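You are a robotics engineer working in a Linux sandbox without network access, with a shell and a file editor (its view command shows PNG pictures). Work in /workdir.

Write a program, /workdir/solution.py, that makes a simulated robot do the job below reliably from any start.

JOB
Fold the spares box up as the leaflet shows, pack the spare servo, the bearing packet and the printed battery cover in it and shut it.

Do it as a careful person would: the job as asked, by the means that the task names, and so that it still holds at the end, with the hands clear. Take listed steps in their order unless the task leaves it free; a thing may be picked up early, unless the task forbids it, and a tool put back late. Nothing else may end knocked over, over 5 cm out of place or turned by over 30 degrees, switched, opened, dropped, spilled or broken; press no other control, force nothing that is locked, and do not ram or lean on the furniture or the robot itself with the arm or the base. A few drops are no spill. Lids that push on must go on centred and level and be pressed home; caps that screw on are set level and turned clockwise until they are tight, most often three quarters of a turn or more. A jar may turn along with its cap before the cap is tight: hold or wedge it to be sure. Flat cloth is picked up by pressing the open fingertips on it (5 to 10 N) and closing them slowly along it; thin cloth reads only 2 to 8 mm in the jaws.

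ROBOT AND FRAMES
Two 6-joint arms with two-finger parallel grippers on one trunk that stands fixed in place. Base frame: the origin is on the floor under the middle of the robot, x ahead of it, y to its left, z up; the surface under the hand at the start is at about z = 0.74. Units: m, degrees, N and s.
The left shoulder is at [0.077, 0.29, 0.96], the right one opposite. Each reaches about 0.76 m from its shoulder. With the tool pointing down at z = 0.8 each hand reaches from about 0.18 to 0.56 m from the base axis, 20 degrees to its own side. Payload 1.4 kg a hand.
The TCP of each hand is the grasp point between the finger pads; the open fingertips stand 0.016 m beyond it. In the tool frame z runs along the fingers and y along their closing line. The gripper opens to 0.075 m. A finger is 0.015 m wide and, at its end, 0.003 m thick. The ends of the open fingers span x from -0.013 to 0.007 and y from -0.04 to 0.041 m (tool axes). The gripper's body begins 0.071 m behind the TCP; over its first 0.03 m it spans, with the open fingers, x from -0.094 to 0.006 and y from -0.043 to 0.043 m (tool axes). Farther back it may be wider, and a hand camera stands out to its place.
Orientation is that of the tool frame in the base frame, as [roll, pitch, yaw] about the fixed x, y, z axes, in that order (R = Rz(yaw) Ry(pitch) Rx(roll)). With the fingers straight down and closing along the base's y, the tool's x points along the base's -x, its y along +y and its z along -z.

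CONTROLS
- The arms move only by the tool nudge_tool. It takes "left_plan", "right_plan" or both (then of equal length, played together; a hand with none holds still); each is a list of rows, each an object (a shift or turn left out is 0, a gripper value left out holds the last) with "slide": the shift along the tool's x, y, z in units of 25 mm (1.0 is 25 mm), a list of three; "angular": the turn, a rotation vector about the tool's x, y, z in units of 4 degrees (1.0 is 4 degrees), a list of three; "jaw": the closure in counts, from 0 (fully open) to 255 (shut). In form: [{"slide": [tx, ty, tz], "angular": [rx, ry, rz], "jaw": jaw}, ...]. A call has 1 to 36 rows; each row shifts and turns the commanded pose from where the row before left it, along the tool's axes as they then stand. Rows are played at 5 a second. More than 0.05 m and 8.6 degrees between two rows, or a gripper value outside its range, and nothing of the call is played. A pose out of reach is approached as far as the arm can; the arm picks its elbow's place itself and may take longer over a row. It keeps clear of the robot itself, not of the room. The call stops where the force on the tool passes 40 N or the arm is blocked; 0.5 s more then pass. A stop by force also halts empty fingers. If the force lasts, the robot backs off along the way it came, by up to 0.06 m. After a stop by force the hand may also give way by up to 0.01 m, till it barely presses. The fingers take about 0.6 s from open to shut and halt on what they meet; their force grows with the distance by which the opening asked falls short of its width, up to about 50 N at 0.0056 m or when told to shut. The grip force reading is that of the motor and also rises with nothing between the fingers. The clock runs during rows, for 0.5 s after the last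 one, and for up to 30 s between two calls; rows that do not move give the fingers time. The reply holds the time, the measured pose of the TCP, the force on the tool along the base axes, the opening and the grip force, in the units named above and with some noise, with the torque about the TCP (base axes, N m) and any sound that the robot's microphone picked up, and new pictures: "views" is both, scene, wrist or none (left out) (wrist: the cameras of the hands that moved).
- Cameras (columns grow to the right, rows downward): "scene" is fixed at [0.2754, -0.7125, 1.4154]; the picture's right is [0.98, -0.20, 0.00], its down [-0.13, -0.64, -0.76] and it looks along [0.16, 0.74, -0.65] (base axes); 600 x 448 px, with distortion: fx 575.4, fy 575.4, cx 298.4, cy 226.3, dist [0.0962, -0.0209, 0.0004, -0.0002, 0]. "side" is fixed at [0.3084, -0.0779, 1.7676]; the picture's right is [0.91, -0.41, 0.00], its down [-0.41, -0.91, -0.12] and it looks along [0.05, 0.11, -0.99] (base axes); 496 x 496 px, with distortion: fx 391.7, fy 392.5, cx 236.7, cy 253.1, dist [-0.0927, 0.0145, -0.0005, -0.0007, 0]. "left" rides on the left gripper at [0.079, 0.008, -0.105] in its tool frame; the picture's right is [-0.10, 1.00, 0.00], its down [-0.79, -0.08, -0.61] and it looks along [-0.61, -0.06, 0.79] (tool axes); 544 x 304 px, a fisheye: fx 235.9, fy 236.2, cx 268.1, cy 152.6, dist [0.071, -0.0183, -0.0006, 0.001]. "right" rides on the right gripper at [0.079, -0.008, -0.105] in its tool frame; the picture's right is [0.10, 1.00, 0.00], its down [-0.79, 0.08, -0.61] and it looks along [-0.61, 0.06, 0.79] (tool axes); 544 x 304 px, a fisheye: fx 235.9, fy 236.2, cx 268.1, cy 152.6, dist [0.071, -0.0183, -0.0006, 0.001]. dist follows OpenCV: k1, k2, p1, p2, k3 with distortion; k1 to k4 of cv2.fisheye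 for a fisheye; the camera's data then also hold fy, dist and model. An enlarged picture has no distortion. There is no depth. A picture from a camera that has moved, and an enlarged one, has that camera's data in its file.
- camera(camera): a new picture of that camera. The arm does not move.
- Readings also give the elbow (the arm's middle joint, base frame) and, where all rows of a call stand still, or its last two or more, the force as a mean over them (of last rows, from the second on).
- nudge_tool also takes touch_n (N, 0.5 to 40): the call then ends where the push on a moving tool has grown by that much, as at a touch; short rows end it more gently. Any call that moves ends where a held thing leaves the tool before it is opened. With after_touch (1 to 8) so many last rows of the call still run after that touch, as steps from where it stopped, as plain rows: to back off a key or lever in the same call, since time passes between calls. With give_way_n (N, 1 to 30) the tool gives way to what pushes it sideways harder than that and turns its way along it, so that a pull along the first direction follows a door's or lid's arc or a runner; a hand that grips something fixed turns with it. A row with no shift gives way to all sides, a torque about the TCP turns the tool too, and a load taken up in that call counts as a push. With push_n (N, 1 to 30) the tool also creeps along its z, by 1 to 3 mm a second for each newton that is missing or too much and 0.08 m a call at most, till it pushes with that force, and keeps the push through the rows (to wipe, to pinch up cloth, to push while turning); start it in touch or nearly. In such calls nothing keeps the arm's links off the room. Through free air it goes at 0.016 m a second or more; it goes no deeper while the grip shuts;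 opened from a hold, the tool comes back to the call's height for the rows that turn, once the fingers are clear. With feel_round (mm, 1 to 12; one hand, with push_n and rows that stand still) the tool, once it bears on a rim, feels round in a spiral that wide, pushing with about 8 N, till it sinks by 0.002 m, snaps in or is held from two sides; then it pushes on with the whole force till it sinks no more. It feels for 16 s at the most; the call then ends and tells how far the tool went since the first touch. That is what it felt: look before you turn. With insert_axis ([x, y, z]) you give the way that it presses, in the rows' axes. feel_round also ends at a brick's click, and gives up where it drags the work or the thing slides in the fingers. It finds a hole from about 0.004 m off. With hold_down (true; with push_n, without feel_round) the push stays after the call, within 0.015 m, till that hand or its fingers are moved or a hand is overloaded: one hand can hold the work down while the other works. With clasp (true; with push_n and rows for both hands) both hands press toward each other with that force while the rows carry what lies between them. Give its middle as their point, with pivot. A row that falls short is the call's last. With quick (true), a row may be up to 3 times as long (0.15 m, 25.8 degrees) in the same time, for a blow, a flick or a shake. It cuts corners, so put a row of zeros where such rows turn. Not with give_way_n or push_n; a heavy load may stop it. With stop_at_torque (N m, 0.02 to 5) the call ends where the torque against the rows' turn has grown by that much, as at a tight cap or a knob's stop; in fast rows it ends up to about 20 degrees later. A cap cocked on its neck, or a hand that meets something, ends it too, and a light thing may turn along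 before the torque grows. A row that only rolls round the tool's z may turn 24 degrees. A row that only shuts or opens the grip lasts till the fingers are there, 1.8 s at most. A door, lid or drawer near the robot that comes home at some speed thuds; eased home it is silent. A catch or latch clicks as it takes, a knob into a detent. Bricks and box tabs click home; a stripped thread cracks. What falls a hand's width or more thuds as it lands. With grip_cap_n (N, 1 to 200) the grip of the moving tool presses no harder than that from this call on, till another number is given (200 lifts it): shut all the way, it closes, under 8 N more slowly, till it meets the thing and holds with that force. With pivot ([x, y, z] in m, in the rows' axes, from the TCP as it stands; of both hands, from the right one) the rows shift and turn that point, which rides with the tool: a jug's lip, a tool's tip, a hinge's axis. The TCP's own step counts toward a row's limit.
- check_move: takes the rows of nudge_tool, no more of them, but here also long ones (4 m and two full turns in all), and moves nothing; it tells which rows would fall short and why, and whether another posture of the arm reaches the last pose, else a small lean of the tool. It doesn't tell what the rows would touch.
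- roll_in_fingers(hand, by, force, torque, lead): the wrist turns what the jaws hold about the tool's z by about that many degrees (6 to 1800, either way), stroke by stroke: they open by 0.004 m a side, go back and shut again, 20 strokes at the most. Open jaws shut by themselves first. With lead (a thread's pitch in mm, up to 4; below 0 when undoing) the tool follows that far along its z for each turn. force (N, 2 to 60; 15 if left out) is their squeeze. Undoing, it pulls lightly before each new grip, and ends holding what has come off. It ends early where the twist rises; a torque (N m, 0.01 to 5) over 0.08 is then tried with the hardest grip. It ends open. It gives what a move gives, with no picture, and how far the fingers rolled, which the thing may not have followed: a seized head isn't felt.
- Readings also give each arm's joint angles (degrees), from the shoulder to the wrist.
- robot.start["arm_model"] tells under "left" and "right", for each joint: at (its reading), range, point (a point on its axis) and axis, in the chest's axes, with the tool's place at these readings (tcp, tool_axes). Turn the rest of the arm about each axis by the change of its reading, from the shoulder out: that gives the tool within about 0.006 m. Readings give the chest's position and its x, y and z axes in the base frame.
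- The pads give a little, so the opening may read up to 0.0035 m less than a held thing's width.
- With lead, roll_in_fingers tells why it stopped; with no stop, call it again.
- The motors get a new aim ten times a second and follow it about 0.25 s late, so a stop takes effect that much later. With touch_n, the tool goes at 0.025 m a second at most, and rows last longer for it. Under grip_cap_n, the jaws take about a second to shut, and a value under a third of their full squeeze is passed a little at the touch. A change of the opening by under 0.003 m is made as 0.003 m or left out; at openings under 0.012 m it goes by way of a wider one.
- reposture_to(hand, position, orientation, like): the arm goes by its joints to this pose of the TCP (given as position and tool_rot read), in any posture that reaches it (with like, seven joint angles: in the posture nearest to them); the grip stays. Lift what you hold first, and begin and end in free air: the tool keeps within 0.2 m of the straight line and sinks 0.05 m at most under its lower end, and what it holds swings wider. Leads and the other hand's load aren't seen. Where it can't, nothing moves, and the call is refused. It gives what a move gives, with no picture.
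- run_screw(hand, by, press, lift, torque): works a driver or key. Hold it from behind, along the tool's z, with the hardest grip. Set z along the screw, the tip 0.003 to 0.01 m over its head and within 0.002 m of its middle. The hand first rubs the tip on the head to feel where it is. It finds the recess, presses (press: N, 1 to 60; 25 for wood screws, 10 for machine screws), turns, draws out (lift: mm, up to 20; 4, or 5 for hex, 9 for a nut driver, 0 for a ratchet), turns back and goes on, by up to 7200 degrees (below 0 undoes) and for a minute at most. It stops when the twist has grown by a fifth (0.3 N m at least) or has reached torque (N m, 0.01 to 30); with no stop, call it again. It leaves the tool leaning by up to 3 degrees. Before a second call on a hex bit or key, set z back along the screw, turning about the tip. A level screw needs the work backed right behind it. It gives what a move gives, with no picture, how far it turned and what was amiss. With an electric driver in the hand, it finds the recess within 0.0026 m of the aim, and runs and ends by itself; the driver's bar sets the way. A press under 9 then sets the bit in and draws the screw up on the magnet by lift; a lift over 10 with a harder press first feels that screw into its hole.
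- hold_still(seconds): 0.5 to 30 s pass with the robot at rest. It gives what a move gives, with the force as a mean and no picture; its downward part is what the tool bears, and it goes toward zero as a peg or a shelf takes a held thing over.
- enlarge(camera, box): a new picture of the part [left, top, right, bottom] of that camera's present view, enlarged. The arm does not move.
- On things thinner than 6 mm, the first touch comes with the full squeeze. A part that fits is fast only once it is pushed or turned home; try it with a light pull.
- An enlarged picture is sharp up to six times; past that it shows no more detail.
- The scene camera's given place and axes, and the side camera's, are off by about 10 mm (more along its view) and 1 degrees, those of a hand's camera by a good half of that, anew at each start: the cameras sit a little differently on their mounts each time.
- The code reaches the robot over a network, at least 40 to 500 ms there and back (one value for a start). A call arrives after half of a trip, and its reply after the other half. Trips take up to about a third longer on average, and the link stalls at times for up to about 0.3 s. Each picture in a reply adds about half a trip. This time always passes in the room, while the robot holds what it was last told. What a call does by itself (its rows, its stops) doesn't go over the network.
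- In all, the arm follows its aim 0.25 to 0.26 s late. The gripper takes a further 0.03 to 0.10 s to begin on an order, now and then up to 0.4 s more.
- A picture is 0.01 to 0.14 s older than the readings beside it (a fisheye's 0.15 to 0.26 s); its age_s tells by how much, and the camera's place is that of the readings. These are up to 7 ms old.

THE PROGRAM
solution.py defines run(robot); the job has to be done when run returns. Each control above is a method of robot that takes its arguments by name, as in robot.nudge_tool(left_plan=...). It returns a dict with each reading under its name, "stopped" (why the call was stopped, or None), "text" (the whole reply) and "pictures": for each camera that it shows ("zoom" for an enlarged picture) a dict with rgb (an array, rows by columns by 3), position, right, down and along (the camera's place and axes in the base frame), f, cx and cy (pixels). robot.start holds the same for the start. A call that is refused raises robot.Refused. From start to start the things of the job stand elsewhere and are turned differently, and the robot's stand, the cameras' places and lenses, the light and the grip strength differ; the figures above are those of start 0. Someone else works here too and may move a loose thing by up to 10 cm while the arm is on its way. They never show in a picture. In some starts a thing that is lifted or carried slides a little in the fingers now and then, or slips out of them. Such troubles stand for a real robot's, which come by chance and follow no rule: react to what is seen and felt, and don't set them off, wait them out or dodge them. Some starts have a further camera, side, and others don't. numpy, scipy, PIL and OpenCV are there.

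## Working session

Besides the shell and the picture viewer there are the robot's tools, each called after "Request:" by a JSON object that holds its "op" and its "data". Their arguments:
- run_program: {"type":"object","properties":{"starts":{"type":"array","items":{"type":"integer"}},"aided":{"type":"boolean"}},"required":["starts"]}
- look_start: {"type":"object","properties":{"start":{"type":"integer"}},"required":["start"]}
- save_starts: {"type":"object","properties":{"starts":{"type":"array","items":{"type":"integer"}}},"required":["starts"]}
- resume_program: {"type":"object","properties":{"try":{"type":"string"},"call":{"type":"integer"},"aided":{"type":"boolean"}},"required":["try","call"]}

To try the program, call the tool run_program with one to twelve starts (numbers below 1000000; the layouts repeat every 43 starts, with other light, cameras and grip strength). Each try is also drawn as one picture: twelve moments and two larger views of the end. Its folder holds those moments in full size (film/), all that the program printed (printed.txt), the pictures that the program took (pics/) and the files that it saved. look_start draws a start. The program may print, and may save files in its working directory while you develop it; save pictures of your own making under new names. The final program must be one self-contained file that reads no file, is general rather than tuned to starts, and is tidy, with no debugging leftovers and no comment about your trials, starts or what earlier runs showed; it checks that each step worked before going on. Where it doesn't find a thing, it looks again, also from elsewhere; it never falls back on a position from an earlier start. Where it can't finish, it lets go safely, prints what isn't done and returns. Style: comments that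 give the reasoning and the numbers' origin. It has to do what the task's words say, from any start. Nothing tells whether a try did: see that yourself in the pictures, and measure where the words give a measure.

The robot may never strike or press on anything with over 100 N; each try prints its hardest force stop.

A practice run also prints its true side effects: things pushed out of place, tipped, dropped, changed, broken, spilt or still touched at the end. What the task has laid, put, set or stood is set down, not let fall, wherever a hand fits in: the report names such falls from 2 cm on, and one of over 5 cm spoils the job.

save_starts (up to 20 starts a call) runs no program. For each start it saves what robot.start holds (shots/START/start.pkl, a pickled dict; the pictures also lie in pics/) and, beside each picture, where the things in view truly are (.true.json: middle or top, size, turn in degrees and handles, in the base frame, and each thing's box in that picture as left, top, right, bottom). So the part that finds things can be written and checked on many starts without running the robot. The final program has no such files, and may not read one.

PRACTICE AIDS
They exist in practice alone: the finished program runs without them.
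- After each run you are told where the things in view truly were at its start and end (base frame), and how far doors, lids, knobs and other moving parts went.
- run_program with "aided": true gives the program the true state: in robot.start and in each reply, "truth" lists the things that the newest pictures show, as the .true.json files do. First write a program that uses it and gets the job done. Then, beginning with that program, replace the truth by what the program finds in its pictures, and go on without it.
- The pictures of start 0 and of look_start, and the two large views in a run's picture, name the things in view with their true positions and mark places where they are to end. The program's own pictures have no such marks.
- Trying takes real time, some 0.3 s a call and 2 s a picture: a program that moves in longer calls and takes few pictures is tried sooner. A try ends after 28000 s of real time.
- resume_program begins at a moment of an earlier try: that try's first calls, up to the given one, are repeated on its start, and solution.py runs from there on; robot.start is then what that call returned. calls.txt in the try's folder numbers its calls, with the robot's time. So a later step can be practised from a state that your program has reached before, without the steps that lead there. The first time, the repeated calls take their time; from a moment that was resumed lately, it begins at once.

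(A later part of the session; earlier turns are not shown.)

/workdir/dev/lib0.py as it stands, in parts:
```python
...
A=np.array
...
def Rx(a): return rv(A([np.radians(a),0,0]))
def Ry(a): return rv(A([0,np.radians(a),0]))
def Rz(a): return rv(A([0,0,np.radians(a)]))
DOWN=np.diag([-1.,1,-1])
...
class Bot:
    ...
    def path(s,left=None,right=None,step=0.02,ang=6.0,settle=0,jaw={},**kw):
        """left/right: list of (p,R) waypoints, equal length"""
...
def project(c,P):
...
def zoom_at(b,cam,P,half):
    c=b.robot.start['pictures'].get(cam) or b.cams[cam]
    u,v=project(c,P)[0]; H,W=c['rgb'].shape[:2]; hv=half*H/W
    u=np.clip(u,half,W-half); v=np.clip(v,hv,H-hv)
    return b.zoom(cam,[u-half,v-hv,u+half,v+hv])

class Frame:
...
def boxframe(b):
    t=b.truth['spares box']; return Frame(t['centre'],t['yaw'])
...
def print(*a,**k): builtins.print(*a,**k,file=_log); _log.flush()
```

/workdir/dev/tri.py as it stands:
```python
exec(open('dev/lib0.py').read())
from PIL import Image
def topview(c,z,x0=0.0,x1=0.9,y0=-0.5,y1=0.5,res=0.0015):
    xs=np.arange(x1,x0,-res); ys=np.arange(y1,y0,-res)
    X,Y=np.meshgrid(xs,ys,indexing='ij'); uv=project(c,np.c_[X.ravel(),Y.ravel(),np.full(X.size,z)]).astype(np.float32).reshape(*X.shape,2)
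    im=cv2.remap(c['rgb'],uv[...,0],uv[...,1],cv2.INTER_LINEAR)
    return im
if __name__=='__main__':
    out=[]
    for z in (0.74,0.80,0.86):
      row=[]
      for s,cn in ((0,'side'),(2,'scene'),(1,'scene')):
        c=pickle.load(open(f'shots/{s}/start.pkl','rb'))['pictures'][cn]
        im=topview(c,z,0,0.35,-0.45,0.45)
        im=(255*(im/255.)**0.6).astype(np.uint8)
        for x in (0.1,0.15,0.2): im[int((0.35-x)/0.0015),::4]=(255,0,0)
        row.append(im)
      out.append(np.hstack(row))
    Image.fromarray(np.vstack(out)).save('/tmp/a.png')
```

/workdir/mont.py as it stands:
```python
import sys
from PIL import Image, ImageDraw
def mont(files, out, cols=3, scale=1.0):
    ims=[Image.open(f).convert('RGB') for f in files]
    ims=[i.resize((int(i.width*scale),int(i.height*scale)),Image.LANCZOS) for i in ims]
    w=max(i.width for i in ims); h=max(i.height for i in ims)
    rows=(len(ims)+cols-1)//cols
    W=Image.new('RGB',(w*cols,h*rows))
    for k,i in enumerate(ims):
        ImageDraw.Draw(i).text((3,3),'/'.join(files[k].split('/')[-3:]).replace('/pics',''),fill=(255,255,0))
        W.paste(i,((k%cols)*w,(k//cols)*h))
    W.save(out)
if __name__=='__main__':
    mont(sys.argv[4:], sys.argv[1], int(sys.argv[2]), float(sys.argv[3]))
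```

```bash
cd /workdir && cat > dev/geo1.py <<'E'
exec(open('dev/lib0.py').read().split('import builtins')[0])
from PIL import Image
pics,truth=pickle.load(open('runs/017_start1/geo.pkl','rb'))
t=truth['spares box']; F=Frame(t['centre'],t['yaw'])
res=0.35
us=np.arange(-200,310,res); vs=np.arange(160,-160,-res)
U,V=np.meshgrid(us,vs)
P=F.c+(F.R@np.c_[U.ravel(),V.ravel(),np.full(U.size,1.6)].T).T*1e-3
for nm,pp in (('side',pics[:8]),('scene',pics[8:])):
    acc=np.zeros(U.shape+(3,)); w=np.zeros(U.shape)
    for c in pp:
        uv=project(c,P).astype(np.float32).reshape(*U.shape,2)
        H,W=c['rgb'].shape[:2]
        m=np.clip(np.minimum(np.minimum(uv[...,0],W-1-uv[...,0]),np.minimum(uv[...,1],H-1-uv[...,1])),0,None)**2
        im=cv2.remap(c['rgb'],uv[...,0],uv[...,1],cv2.INTER_LINEAR)
        acc+=im*m[...,None]; w+=m
    im=(acc/np.maximum(w,1e-6)[...,None]).astype(np.uint8)
    Image.fromarray(im).save(f'/tmp/{nm}.png')
    print(im.shape)
for n,t in truth.items():
    if 'spares' in n: print(n,{k:v for k,v in t.items() if k not in('name','box')})
E
python3 dev/geo1.py
```

```text
(915, 1458, 3)
(915, 1458, 3)
spares box {'centre': [0.391, 0.093, 0.741], 'size': [0.172, 0.124, 0.002], 'yaw': -90.0, 'tilt': 0, 'foot_top_z': [0.74, 0.742]}
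spares box inside {'top': [0.392, 0.093, 0.742], 'size': [0.146, 0.091], 'yaw': -90.0}
spares box right front ear {'centre': [0.303, -0.02, 0.741], 'handles': [[0.28, -0.016, 0.741]], 'moves': 'turns', 'axis': [-0.01, 1.0, 0.0], 'pivot': [0.332, -0.021, 0.741], 'now': -0.0, 'shut_open': [90.0, 0.0]}
spares box right side {'centre': [0.392, -0.02, 0.741], 'moves': 'turns', 'axis': [-1.0, -0.01, 0.0], 'pivot': [0.392, 0.007, 0.741], 'now': -0.0, 'shut_open': [90.0, 0.0]}
spares box wall top {'centre': [0.273, 0.092, 0.741], 'moves': 'turns', 'axis': [-0.01, 1.0, 0.0], 'pivot': [0.275, 0.092, 0.741], 'now': -0.0, 'shut_open': [90.0, 0.0]}
spares box inner wall {'centre': [0.244, 0.092, 0.741], 'handles': [[0.225, 0.092, 0.741]], 'moves': 'turns', 'axis': [-0.01, 1.0, 0.0], 'pivot': [0.27, 0.092, 0.741], 'now': -0.0, 'shut_open': [90.0, 0.0]}
spares box front wall {'centre': [0.302, 0.092, 0.741], 'moves': 'turns', 'axis': [-0.01, 1.0, 0.0], 'pivot': [0.329, 0.093, 0.741], 'now': -0.0, 'shut_open': [90.0, 0.0]}
spares box left front ear {'centre': [0.301, 0.205, 0.741], 'handles': [[0.279, 0.194, 0.741]], 'moves': 'turns', 'axis': [-0.01, 1.0, 0.0], 'pivot': [0.33, 0.206, 0.741], 'now': -0.0, 'shut_open': [90.0, 0.0]}
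spares box right back ear {'centre': [0.481, -0.019, 0.741], 'handles': [[0.503, -0.015, 0.741]], 'moves': 'turns', 'axis': [0.01, -1.0, 0.0], 'pivot': [0.452, -0.02, 0.741], 'now': 0.0, 'shut_open': [90.0, 0.0]}
spares box left side {'centre': [0.39, 0.206, 0.741], 'moves': 'turns', 'axis': [1.0, 0.01, 0.0], 'pivot': [0.39, 0.179, 0.741], 'now': -0.0, 'shut_open': [90.0, 0.0]}
spares box back wall {'centre': [0.48, 0.094, 0.741], 'moves': 'turns', 'axis': [0.01, -1.0, 0.0], 'pivot': [0.453, 0.094, 0.741], 'now': -0.0, 'shut_open': [90.0, 0.0]}
spares box left back ear {'centre': [0.479, 0.207, 0.741], 'handles': [[0.501, 0.196, 0.741]], 'moves': 'turns', 'axis': [0.01, -1.0, 0.0], 'pivot': [0.45, 0.207, 0.741], 'now': 0.0, 'shut_open': [90.0, 0.0]}
```

View /tmp/side.png

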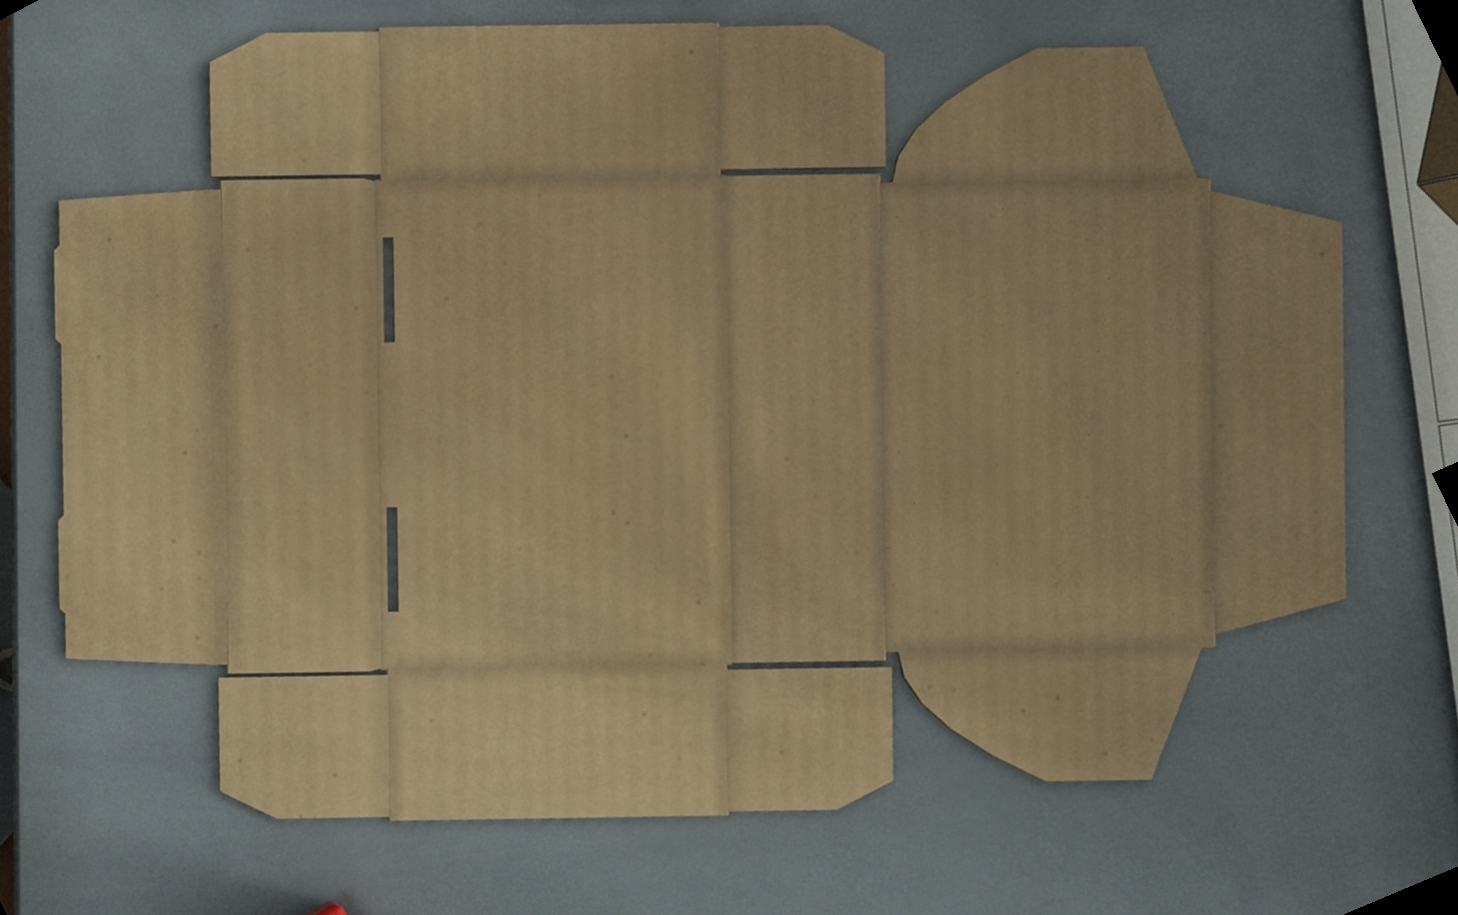

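View /tmp/scene.png

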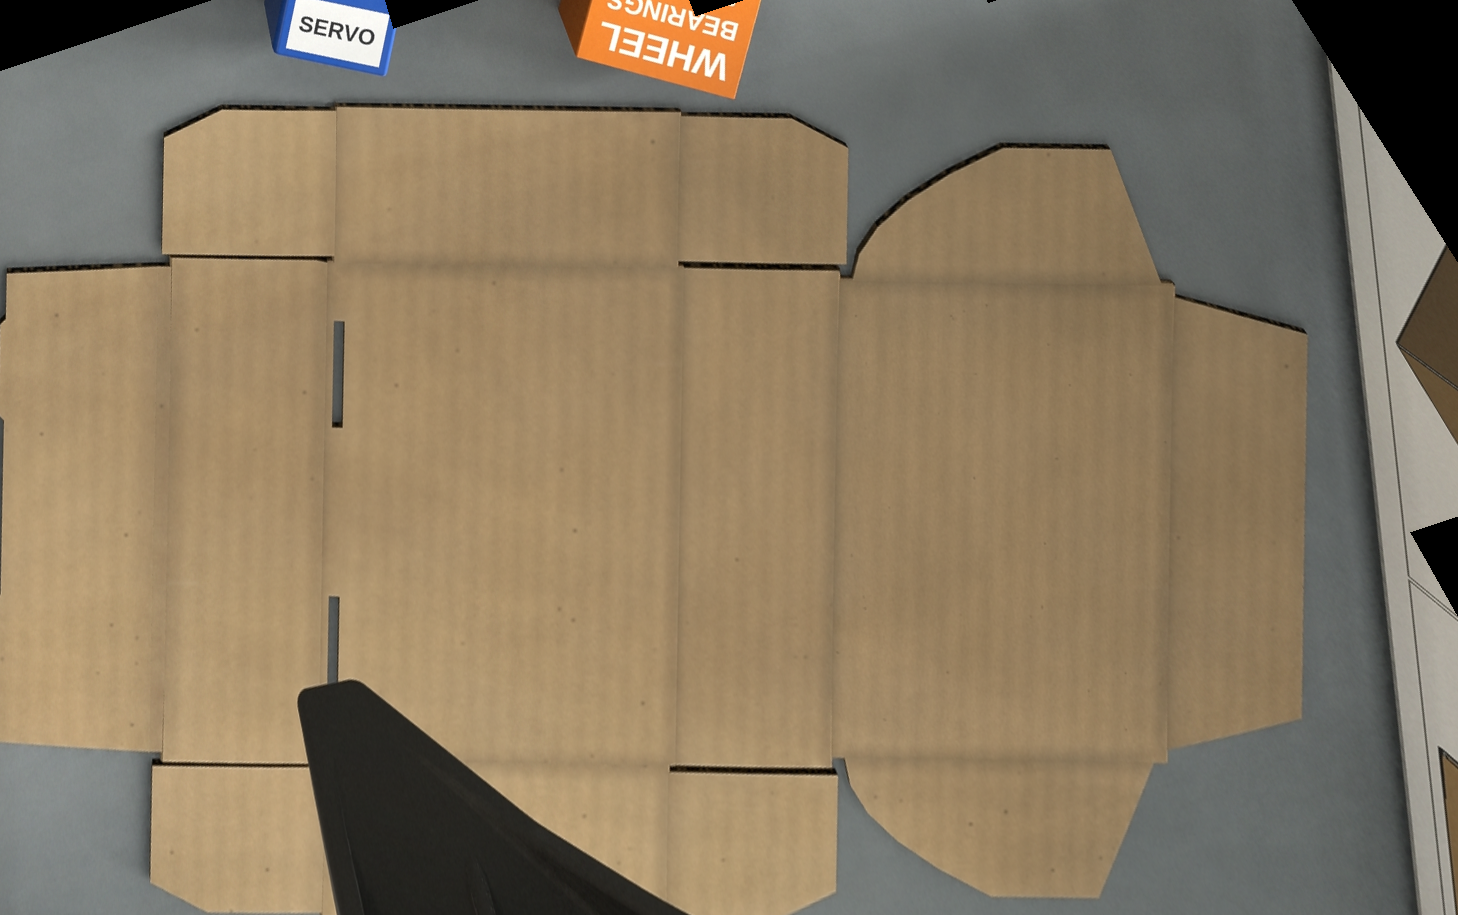

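```bash
cd /workdir
cat > dev/lay.py <<'E'
import sys
exec(open('dev/tri.py').read().split("if __name__")[0].replace("exec(open('dev/lib0.py').read())","exec(open('dev/lib0.py').read().split('import builtins')[0])"))
ims=[]
for s in map(int,sys.argv[1:]):
    c=pickle.load(open(f'shots/{s}/start.pkl','rb'))['pictures']['side']
    im=topview(c,0.74,0.1,0.9,-0.55,0.55,0.0025)
    im=(255*(im/255.)**0.7).astype(np.uint8).copy()
    for x in (0.2,0.4,0.6,0.8): im[int((0.9-x)/0.0025),::6]=(255,0,0)
    for y in (-0.4,-0.2,0,0.2,0.4): im[::6,int((0.55-y)/0.0025)]=(255,0,0)
    cv2.putText(im,str(s),(5,20),0,0.7,(255,255,0),2)
    ims.append(im)
Image.fromarray(np.vstack([np.hstack(ims[i:i+4]) for i in range(0,len(ims),4)])).save('/tmp/a.png')
E
python3 dev/lay.py 0 1 2 3 4 5 6 7 8 9 10 11 12 13 14 15
```

```text
(no output)
```

View /tmp/a.png

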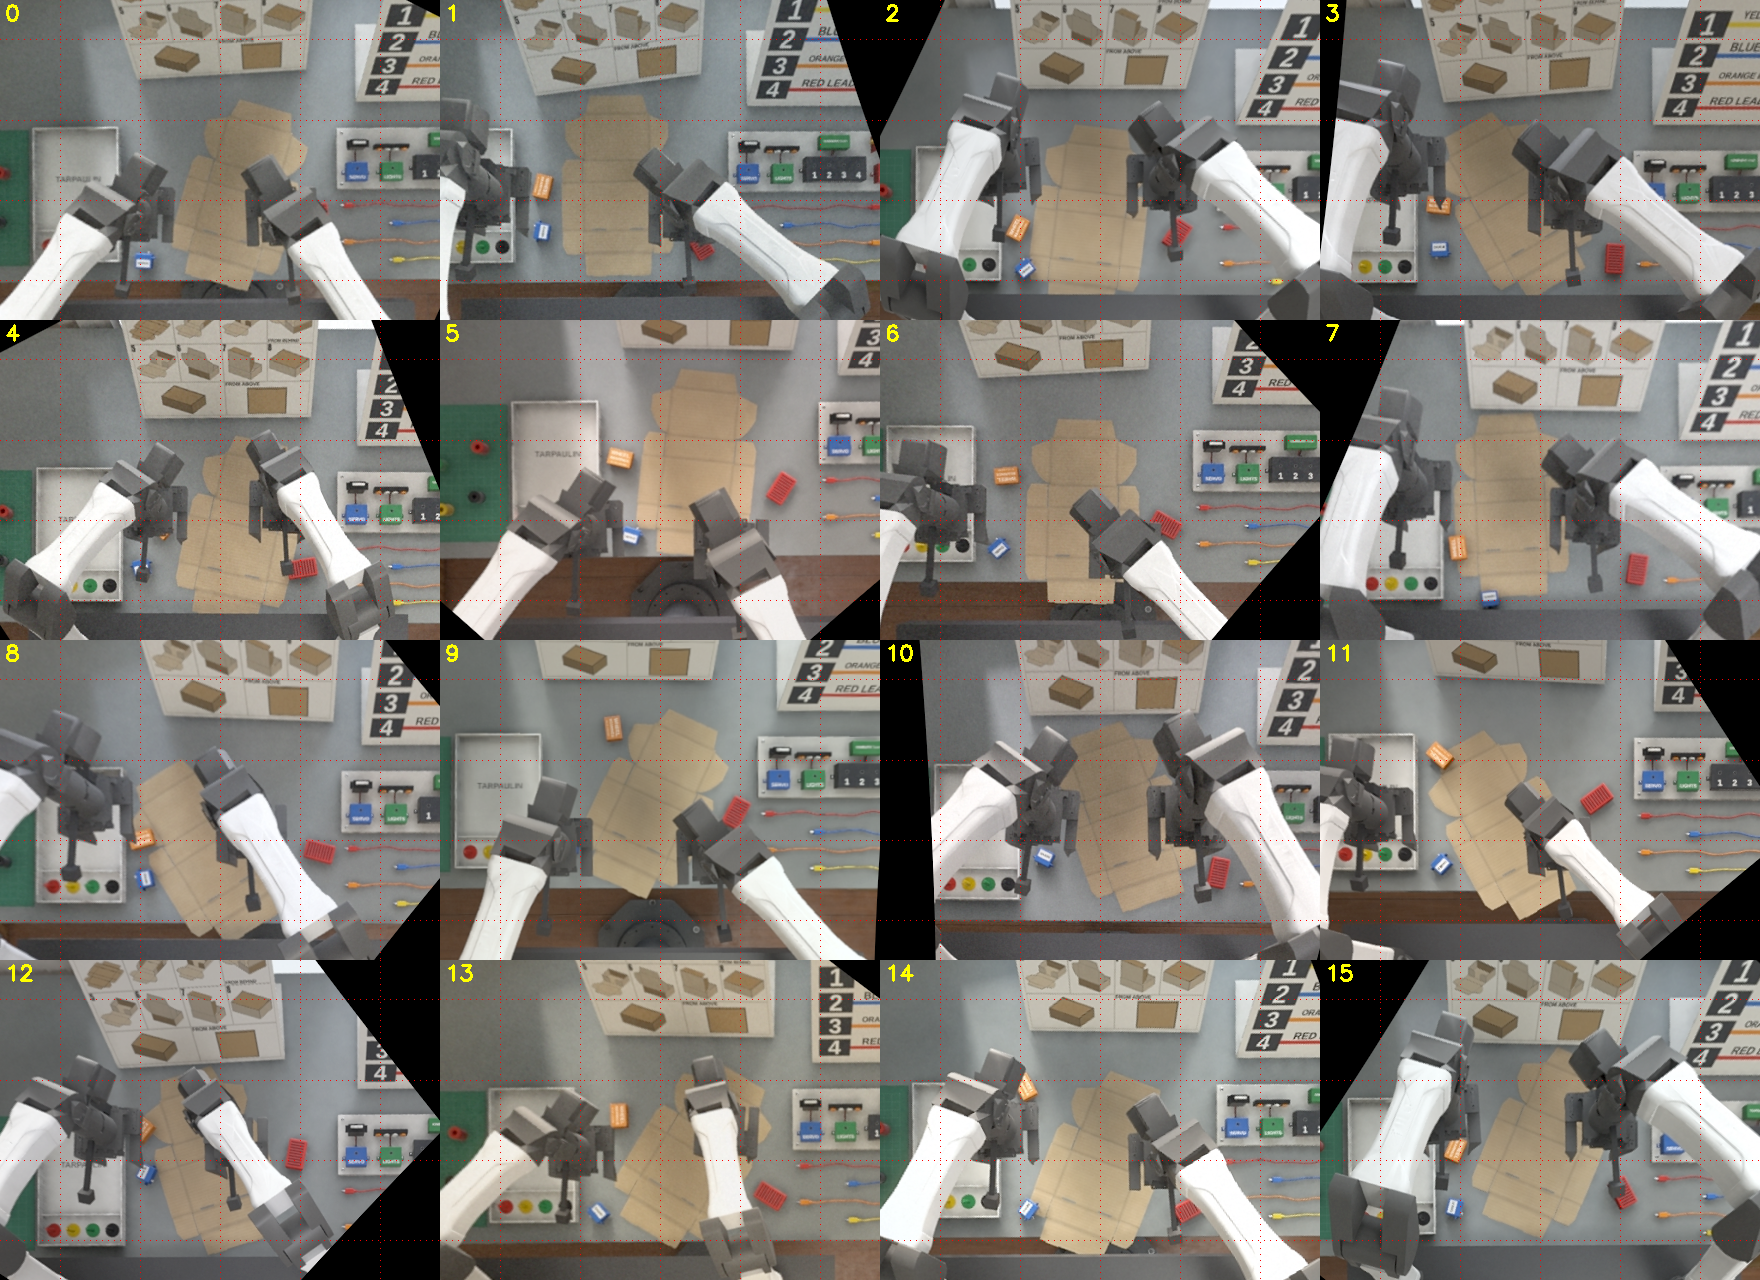

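```bash
cd /workdir && cat > dev/e15.py <<'E'
def run(robot):
    b=Bot(robot); F=boxframe(b); recs=[]
    park={'left':(A([0.25,0.42,1.05]),Rz(20)@DOWN),'right':(A([0.25,-0.42,1.05]),Rz(-20)@DOWN)}
    M=np.diag([1.,-1,1])
    b.path(**park,step=0.04)
    poses=[((.28,-.08,.98),DOWN),((.30,-.05,.90),Ry(15)@DOWN),((.33,-.10,.84),DOWN),((.30,-.10,.82),DOWN),((.36,-.12,.82),Rx(-18)@DOWN),
      ((.36,-.10,.82),Rx(25)@DOWN),((.36,-.03,.82),Rx(45)@DOWN),((.42,-.09,.82),DOWN),((.48,-.09,.83),Ry(-15)@DOWN),((.40,-.03,.84),Ry(-35)@DOWN),
      ((.36,-.08,.85),Rz(45)@DOWN),((.34,-.04,.84),Rz(90)@DOWN),((.34,-.04,.84),Rx(35)@Rz(90)@DOWN),((.33,.0,.84),Rz(-45)@DOWN),((.33,-.10,.84),DOWN),((.22,-.16,.95),DOWN),((.33,-.10,.84),DOWN),((.28,-.08,.98),DOWN)]
    for h in ('right','left'):
        for k,(p,R) in enumerate(poses):
            p=A(p)
            if h=='left': p=M@p; R=M@R@M
            r=b.path(**{h:(p,R)},step=0.03,ang=8,settle=4,views='wrist',jaw={h:255 if k in(2,14,17) else 0})
            recs.append((h,{k:v for k,v in r.items() if k not in('truth',)},b.cmd[h]))
        b.path(**{h:park[h]},step=0.04)
    pickle.dump((recs,b.truth,robot.start['arm_model']),open('cal.pkl','wb'))
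E
cat dev/lib0.py dev/e15.py > solution.py
```

```text
(no output)
```

Request:
{"op": "run_program", "data": {"starts": [1,2,3,4], "aided": true}}

```text
start 1: the program ran to its end; ended at 98 s after 39 calls; force stops 0; side effects: none; picture: runs/018_start1/film.png
truly, at the start (base frame, m): spares box middle [0.391, 0.093, 0.741], turned -90.0 degrees; spare servo middle [0.327, 0.283, 0.75], turned -10.0 degrees; spares box inside top [0.392, 0.093, 0.742], turned -90.0 degrees; bearing packet middle [0.438, 0.278, 0.749], turned 166.0 degrees; printed battery cover middle [0.293, -0.112, 0.749], turned -59.0 degrees; spares box right front ear middle [0.303, -0.02, 0.741], turned to -0.0 degrees (shut 90.0, open 0.0); spares box right side middle [0.392, -0.02, 0.741], turned to -0.0 degrees (shut 90.0, open 0.0); spares box wall top middle [0.273, 0.092, 0.741], turned to -0.0 degrees (shut 90.0, open 0.0); spares box inner wall middle [0.244, 0.092, 0.741], turned to -0.0 degrees (shut 90.0, open 0.0); spares box front wall middle [0.302, 0.092, 0.741], turned to -0.0 degrees (shut 90.0, open 0.0); orange plug middle [0.295, -0.212, 0.746], turned -90.0 degrees; red plug middle [0.385, -0.212, 0.746], turned -90.0 degrees; spares box left front ear middle [0.301, 0.205, 0.741], turned to -0.0 degrees (shut 90.0, open 0.0); spares box right back ear middle [0.481, -0.019, 0.741], turned to 0.0 degrees (shut 90.0, open 0.0); spares box left side middle [0.39, 0.206, 0.741], turned to -0.0 degrees (shut 90.0, open 0.0); spares box back wall middle [0.48, 0.094, 0.741], turned to -0.0 degrees (shut 90.0, open 0.0)
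truly, at the end (base frame, m): spares box middle [0.391, 0.093, 0.741], turned -90.0 degrees; spare servo middle [0.327, 0.283, 0.75], turned -10.0 degrees; spares box inside top [0.392, 0.093, 0.742], turned -90.0 degrees; bearing packet middle [0.438, 0.278, 0.749], turned 166.0 degrees; printed battery cover middle [0.293, -0.112, 0.749], turned -59.0 degrees; yellow plug middle [0.25, -0.332, 0.746], turned -90.0 degrees; orange plug middle [0.295, -0.212, 0.746], turned -90.0 degrees; blue plug middle [0.34, -0.332, 0.746], turned -90.0 degrees; red plug middle [0.385, -0.212, 0.746], turned -90.0 degrees; spares box left front ear middle [0.301, 0.205, 0.741], turned to -0.0 degrees (shut 90.0, open 0.0); white tray middle [0.415, 0.455, 0.758], turned -90.0 degrees; spares box left side middle [0.39, 0.206, 0.741], turned to -0.0 degrees (shut 90.0, open 0.0); spares box right front ear middle [0.303, -0.02, 0.741], turned to -0.0 degrees (shut 90.0, open 0.0); spares box left back ear middle [0.479, 0.207, 0.741], turned to 0.0 degrees (shut 90.0, open 0.0); spares box wall top middle [0.273, 0.092, 0.741], turned to -0.0 degrees (shut 90.0, open 0.0); spares box front wall middle [0.302, 0.092, 0.741], turned to -0.0 degrees (shut 90.0, open 0.0)
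truly, parts that move: spares box right front ear turns from 90 (shut) to 0 (open) degrees: -0 at the start, -0 to -0 on the way, -0 at the end; spares box right side turns from 90 (shut) to 0 (open) degrees: -0 at the start, -0 to -0 on the way, -0 at the end; spares box wall top turns from 90 (shut) to 0 (open) degrees: -0 at the start, -0 to -0 on the way, -0 at the end; spares box inner wall turns from 90 (shut) to 0 (open) degrees: -0 at the start, -0 to -0 on the way, -0 at the end; spares box front wall turns from 90 (shut) to 0 (open) degrees: -0 at the start, -0 to -0 on the way, -0 at the end; spares box left front ear turns from 90 (shut) to 0 (open) degrees: -0 at the start, -0 to -0 on the way, -0 at the end; spares box right back ear turns from 90 (shut) to 0 (open) degrees: 0 at the start, 0 to 0 on the way, 0 at the end; spares box left side turns from 90 (shut) to 0 (open) degrees: -0 at the start, -0 to -0 on the way, -0 at the end

start 2: the program ran to its end; ended at 104 s after 39 calls; force stops 0; side effects: none; picture: runs/018_start2/film.png
truly, at the start (base frame, m): spares box middle [0.308, 0.034, 0.741], turned -97.0 degrees; spare servo middle [0.231, 0.191, 0.752], turned -51.0 degrees; spares box inside top [0.309, 0.034, 0.742], turned -97.0 degrees; bearing packet middle [0.33, 0.208, 0.749], turned -26.0 degrees; printed battery cover middle [0.316, -0.186, 0.749], turned -123.0 degrees; spares box right side middle [0.295, -0.078, 0.741], turned to 0.0 degrees (shut 90.0, open 0.0); spares box left side middle [0.321, 0.147, 0.741], turned to -0.0 degrees (shut 90.0, open 0.0); spares box right back ear middle [0.383, -0.088, 0.741], turned to -0.0 degrees (shut 90.0, open 0.0); spares box left back ear middle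 [0.409, 0.136, 0.741], turned to 0.0 degrees (shut 90.0, open 0.0); spares box right front ear middle [0.206, -0.067, 0.741], turned to 0.0 degrees (shut 90.0, open 0.0); spares box left front ear middle [0.233, 0.157, 0.741], turned to -0.0 degrees (shut 90.0, open 0.0); spares box back wall middle [0.397, 0.024, 0.741], turned to -0.0 degrees (shut 90.0, open 0.0); spares box right lid wing middle [0.473, -0.088, 0.741], turned to 0.0 degrees (shut 90.0, open 0.0); white tray middle [0.365, 0.355, 0.758], turned -90.0 degrees; spares box front wall middle [0.219, 0.045, 0.741], turned to -0.0 degrees (shut 90.0, open 0.0); spares box left lid wing middle [0.497, 0.116, 0.741], turned to -0.0 degrees (shut 90.0, open 0.0)
truly, at the end (base frame, m): spares box middle [0.308, 0.034, 0.741], turned -97.0 degrees; spare servo middle [0.231, 0.191, 0.752], turned -51.0 degrees; spares box inside top [0.309, 0.034, 0.742], turned -97.0 degrees; bearing packet middle [0.33, 0.208, 0.749], turned -26.0 degrees; printed battery cover middle [0.316, -0.186, 0.749], turned -123.0 degrees; blue plug middle [0.29, -0.432, 0.746], turned -90.0 degrees; orange plug middle [0.245, -0.312, 0.746], turned -90.0 degrees; yellow plug middle [0.2, -0.432, 0.746], turned -90.0 degrees; red plug middle [0.335, -0.312, 0.746], turned -90.0 degrees; white tray middle [0.365, 0.355, 0.758], turned -90.0 degrees; black strap reel middle [0.3, 0.55, 0.755], turned -90.0 degrees; red strap reel middle [0.42, 0.54, 0.755], turned -90.0 degrees; spares box left front ear middle [0.233, 0.157, 0.741], turned to -0.0 degrees (shut 90.0, open 0.0); test board middle [0.45, -0.545, 0.768], turned -90.0 degrees; spares box left side middle [0.321, 0.147, 0.741], turned to -0.0 degrees (shut 90.0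, open 0.0); spares box left back ear middle [0.409, 0.136, 0.741], turned to 0.0 degrees (shut 90.0, open 0.0)
truly, parts that move: spares box right side turns from 90 (shut) to 0 (open) degrees: 0 at the start, 0 to 0 on the way, 0 at the end; spares box left side turns from 90 (shut) to 0 (open) degrees: -0 at the start, -0 to -0 on the way, -0 at the end; spares box right back ear turns from 90 (shut) to 0 (open) degrees: -0 at the start, -0 to -0 on the way, -0 at the end; spares box left back ear turns from 90 (shut) to 0 (open) degrees: 0 at the start, 0 to 0 on the way, 0 at the end; spares box right front ear turns from 90 (shut) to 0 (open) degrees: 0 at the start, 0 to 0 on the way, 0 at the end; spares box left front ear turns from 90 (shut) to 0 (open) degrees: -0 at the start, -0 to -0 on the way, -0 at the end; spares box back wall turns from 90 (shut) to 0 (open) degrees: -0 at the start, -0 to -0 on the way, -0 at the end; spares box right lid wing turns from 90 (shut) to 0 (open) degrees: 0 at the start, 0 to 0 on the way, 0 at the end

start 3: the program ran to its end; ended at 108 s after 39 calls; force stops 0; side effects: none; picture: runs/018_start3/film.png
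truly, at the start (base frame, m): spares box middle [0.349, 0.038, 0.741], turned -61.0 degrees; spare servo middle [0.279, 0.243, 0.75], turned 92.0 degrees; spares box inside top [0.35, 0.038, 0.742], turned -61.0 degrees; bearing packet middle [0.39, 0.245, 0.749], turned -96.0 degrees; printed battery cover middle [0.258, -0.188, 0.749], turned 87.0 degrees; spares box wall top middle [0.246, -0.02, 0.741], turned to -0.0 degrees (shut 90.0, open 0.0); spares box front wall middle [0.271, -0.006, 0.741], turned to -0.0 degrees (shut 90.0, open 0.0); spares box inner wall middle [0.22, -0.034, 0.741], turned to -0.0 degrees (shut 90.0, open 0.0); spares box left back ear middle [0.371, 0.179, 0.741], turned to 0.0 degrees (shut 90.0, open 0.0); spares box right front ear middle [0.327, -0.104, 0.741], turned to -0.0 degrees (shut 90.0, open 0.0); spares box left side middle [0.294, 0.136, 0.741], turned to -0.0 degrees (shut 90.0, open 0.0); spares box left lid wing middle [0.454, 0.214, 0.741], turned to 0.0 degrees (shut 90.0, open 0.0); spares box right side middle [0.404, -0.061, 0.741], turned to -0.0 degrees (shut 90.0, open 0.0); spares box left front ear middle [0.216, 0.093, 0.741], turned to -0.0 degrees (shut 90.0, open 0.0); white tray middle [0.365, 0.405, 0.758], turned -90.0 degrees; spares box back wall middle [0.427, 0.081, 0.741], turned to -0.0 degrees (shut 90.0, open 0.0)
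truly, at the end (base frame, m): spares box middle [0.349, 0.038, 0.741], turned -61.0 degrees; spare servo middle [0.279, 0.243, 0.75], turned 92.0 degrees; spares box inside top [0.35, 0.038, 0.742], turned -61.0 degrees; bearing packet middle [0.39, 0.245, 0.749], turned -96.0 degrees; printed battery cover middle [0.258, -0.188, 0.749], turned 87.0 degrees; orange plug middle [0.245, -0.262, 0.746], turned -90.0 degrees; blue plug middle [0.29, -0.382, 0.746], turned -90.0 degrees; red plug middle [0.335, -0.262, 0.746], turned -90.0 degrees; yellow plug middle [0.2, -0.382, 0.746], turned -90.0 degrees; white tray middle [0.365, 0.405, 0.758], turned -90.0 degrees; spares box right front ear middle [0.327, -0.104, 0.741], turned to -0.0 degrees (shut 90.0, open 0.0); black strap reel middle [0.3, 0.6, 0.755], turned -90.0 degrees; spares box left back ear middle [0.371, 0.179, 0.741], turned to 0.0 degrees (shut 90.0, open 0.0); spares box left side middle [0.294, 0.136, 0.741], turned to -0.0 degrees (shut 90.0, open 0.0); spares box left lid wing middle [0.454, 0.214, 0.741], turned to 0.0 degrees (shut 90.0, open 0.0); red strap reel middle [0.42, 0.59, 0.755], turned -90.0 degrees
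truly, parts that move: spares box wall top turns from 90 (shut) to 0 (open) degrees: -0 at the start, -0 to -0 on the way, -0 at the end; spares box front wall turns from 90 (shut) to 0 (open) degrees: -0 at the start, -0 to -0 on the way, -0 at the end; spares box inner wall turns from 90 (shut) to 0 (open) degrees: -0 at the start, -0 to -0 on the way, -0 at the end; spares box left back ear turns from 90 (shut) to 0 (open) degrees: 0 at the start, 0 to 0 on the way, 0 at the end; spares box right front ear turns from 90 (shut) to 0 (open) degrees: -0 at the start, -0 to -0 on the way, -0 at the end; spares box left side turns from 90 (shut) to 0 (open) degrees: -0 at the start, -0 to -0 on the way, -0 at the end; spares box left lid wing turns from 90 (shut) to 0 (open) degrees: 0 at the start, 0 to 0 on the way, 0 at the end; spares box right side turns from 90 (shut) to 0 (open) degrees: -0 at the start, -0 to -0 on the way, -0 at the end

start 4: the program ran to its end; ended at 100 s after 39 calls; force stops 0; side effects: none; picture: runs/018_start4/film.png
truly, at the start (base frame, m): spares box middle [0.331, -0.039, 0.741], turned -102.0 degrees; spare servo middle [0.287, 0.201, 0.75], turned -77.0 degrees; spares box inside top [0.332, -0.039, 0.742], turned -102.0 degrees; bearing packet middle [0.386, 0.155, 0.749], turned -130.0 degrees; printed battery cover middle [0.284, -0.198, 0.75], turned -170.0 degrees; spares box left front ear middle [0.267, 0.09, 0.741], turned to -0.0 degrees (shut 90.0, open 0.0); spares box left side middle [0.354, 0.072, 0.741], turned to -0.0 degrees (shut 90.0, open 0.0); spares box right side middle [0.307, -0.15, 0.741], turned to -0.0 degrees (shut 90.0, open 0.0); spares box right front ear middle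 [0.22, -0.131, 0.741], turned to 0.0 degrees (shut 90.0, open 0.0); spares box right back ear middle [0.394, -0.167, 0.741], turned to 0.0 degrees (shut 90.0, open 0.0); spares box left back ear middle [0.44, 0.053, 0.741], turned to 0.0 degrees (shut 90.0, open 0.0); spares box front wall middle [0.243, -0.021, 0.741], turned to -0.0 degrees (shut 90.0, open 0.0); spares box wall top middle [0.215, -0.014, 0.741], turned to 0.0 degrees (shut 90.0, open 0.0); spares box back wall middle [0.418, -0.057, 0.741], turned to 0.0 degrees (shut 90.0, open 0.0); spares box inner wall middle [0.186, -0.008, 0.741], turned to 0.0 degrees (shut 90.0, open 0.0); red plug middle [0.335, -0.312, 0.746], turned -90.0 degrees
truly, at the end (base frame, m): spares box middle [0.331, -0.039, 0.741], turned -102.0 degrees; spare servo middle [0.287, 0.201, 0.75], turned -77.0 degrees; spares box inside top [0.332, -0.039, 0.742], turned -102.0 degrees; bearing packet middle [0.386, 0.155, 0.749], turned -130.0 degrees; printed battery cover middle [0.284, -0.198, 0.75], turned -170.0 degrees; orange plug middle [0.245, -0.312, 0.746], turned -90.0 degrees; blue plug middle [0.29, -0.432, 0.746], turned -90.0 degrees; red plug middle [0.335, -0.312, 0.746], turned -90.0 degrees; yellow plug middle [0.2, -0.432, 0.746], turned -90.0 degrees; white tray middle [0.365, 0.355, 0.758], turned -90.0 degrees; black strap reel middle [0.3, 0.55, 0.755], turned -90.0 degrees; red strap reel middle [0.42, 0.54, 0.755], turned -90.0 degrees; spares box right side middle [0.307, -0.15, 0.741], turned to -0.0 degrees (shut 90.0, open 0.0); spares box right back ear middle [0.394, -0.167, 0.741], turned to 0.0 degrees (shut 90.0, open 0.0); spares box right front ear middle [0.22, -0.131, 0.741], turned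 to 0.0 degrees (shut 90.0, open 0.0); test board middle [0.45, -0.545, 0.768], turned -90.0 degrees
truly, parts that move: spares box left front ear turns from 90 (shut) to 0 (open) degrees: -0 at the start, -0 to -0 on the way, -0 at the end; spares box left side turns from 90 (shut) to 0 (open) degrees: -0 at the start, -0 to -0 on the way, -0 at the end; spares box right side turns from 90 (shut) to 0 (open) degrees: -0 at the start, -0 to -0 on the way, -0 at the end; spares box right front ear turns from 90 (shut) to 0 (open) degrees: 0 at the start, 0 to 0 on the way, 0 at the end; spares box right back ear turns from 90 (shut) to 0 (open) degrees: 0 at the start, 0 to 0 on the way, 0 at the end; spares box left back ear turns from 90 (shut) to 0 (open) degrees: 0 at the start, 0 to 0 on the way, 0 at the end; spares box front wall turns from 90 (shut) to 0 (open) degrees: -0 at the start, -0 to -0 on the way, -0 at the end; spares box wall top turns from 90 (shut) to 0 (open) degrees: 0 at the start, 0 to 0 on the way, 0 at the end
```

```bash
cd /workdir && python3 mont.py /tmp/a.png 4 0.8 $(ls runs/018_start2/pics/*right.png | sed -n 2,17p) && python3 -c "
import pickle
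recs,t,m=pickle.load(open('runs/018_start2/cal.pkl','rb'))
print({k:v for k,v in recs[0][1]['pictures']['right'].items() if k!='rgb'}); print(recs[0][1]['pictures'].keys())"
```

```text
{'position': array([ 0.1909, -0.0408,  1.0688]), 'right': array([-0.1552,  0.9879,  0.0056]), 'down': array([0.7814, 0.1193, 0.6126]), 'along': array([ 0.6045,  0.0995, -0.7904]), 'f': 235.9, 'cx': 268.1, 'cy': 152.6, 'fy': 236.2, 'dist': array([ 0.071 , -0.0183, -0.0006,  0.001 ]), 'model': 'fisheye', 'age_s': 0.241}
dict_keys(['right'])
```

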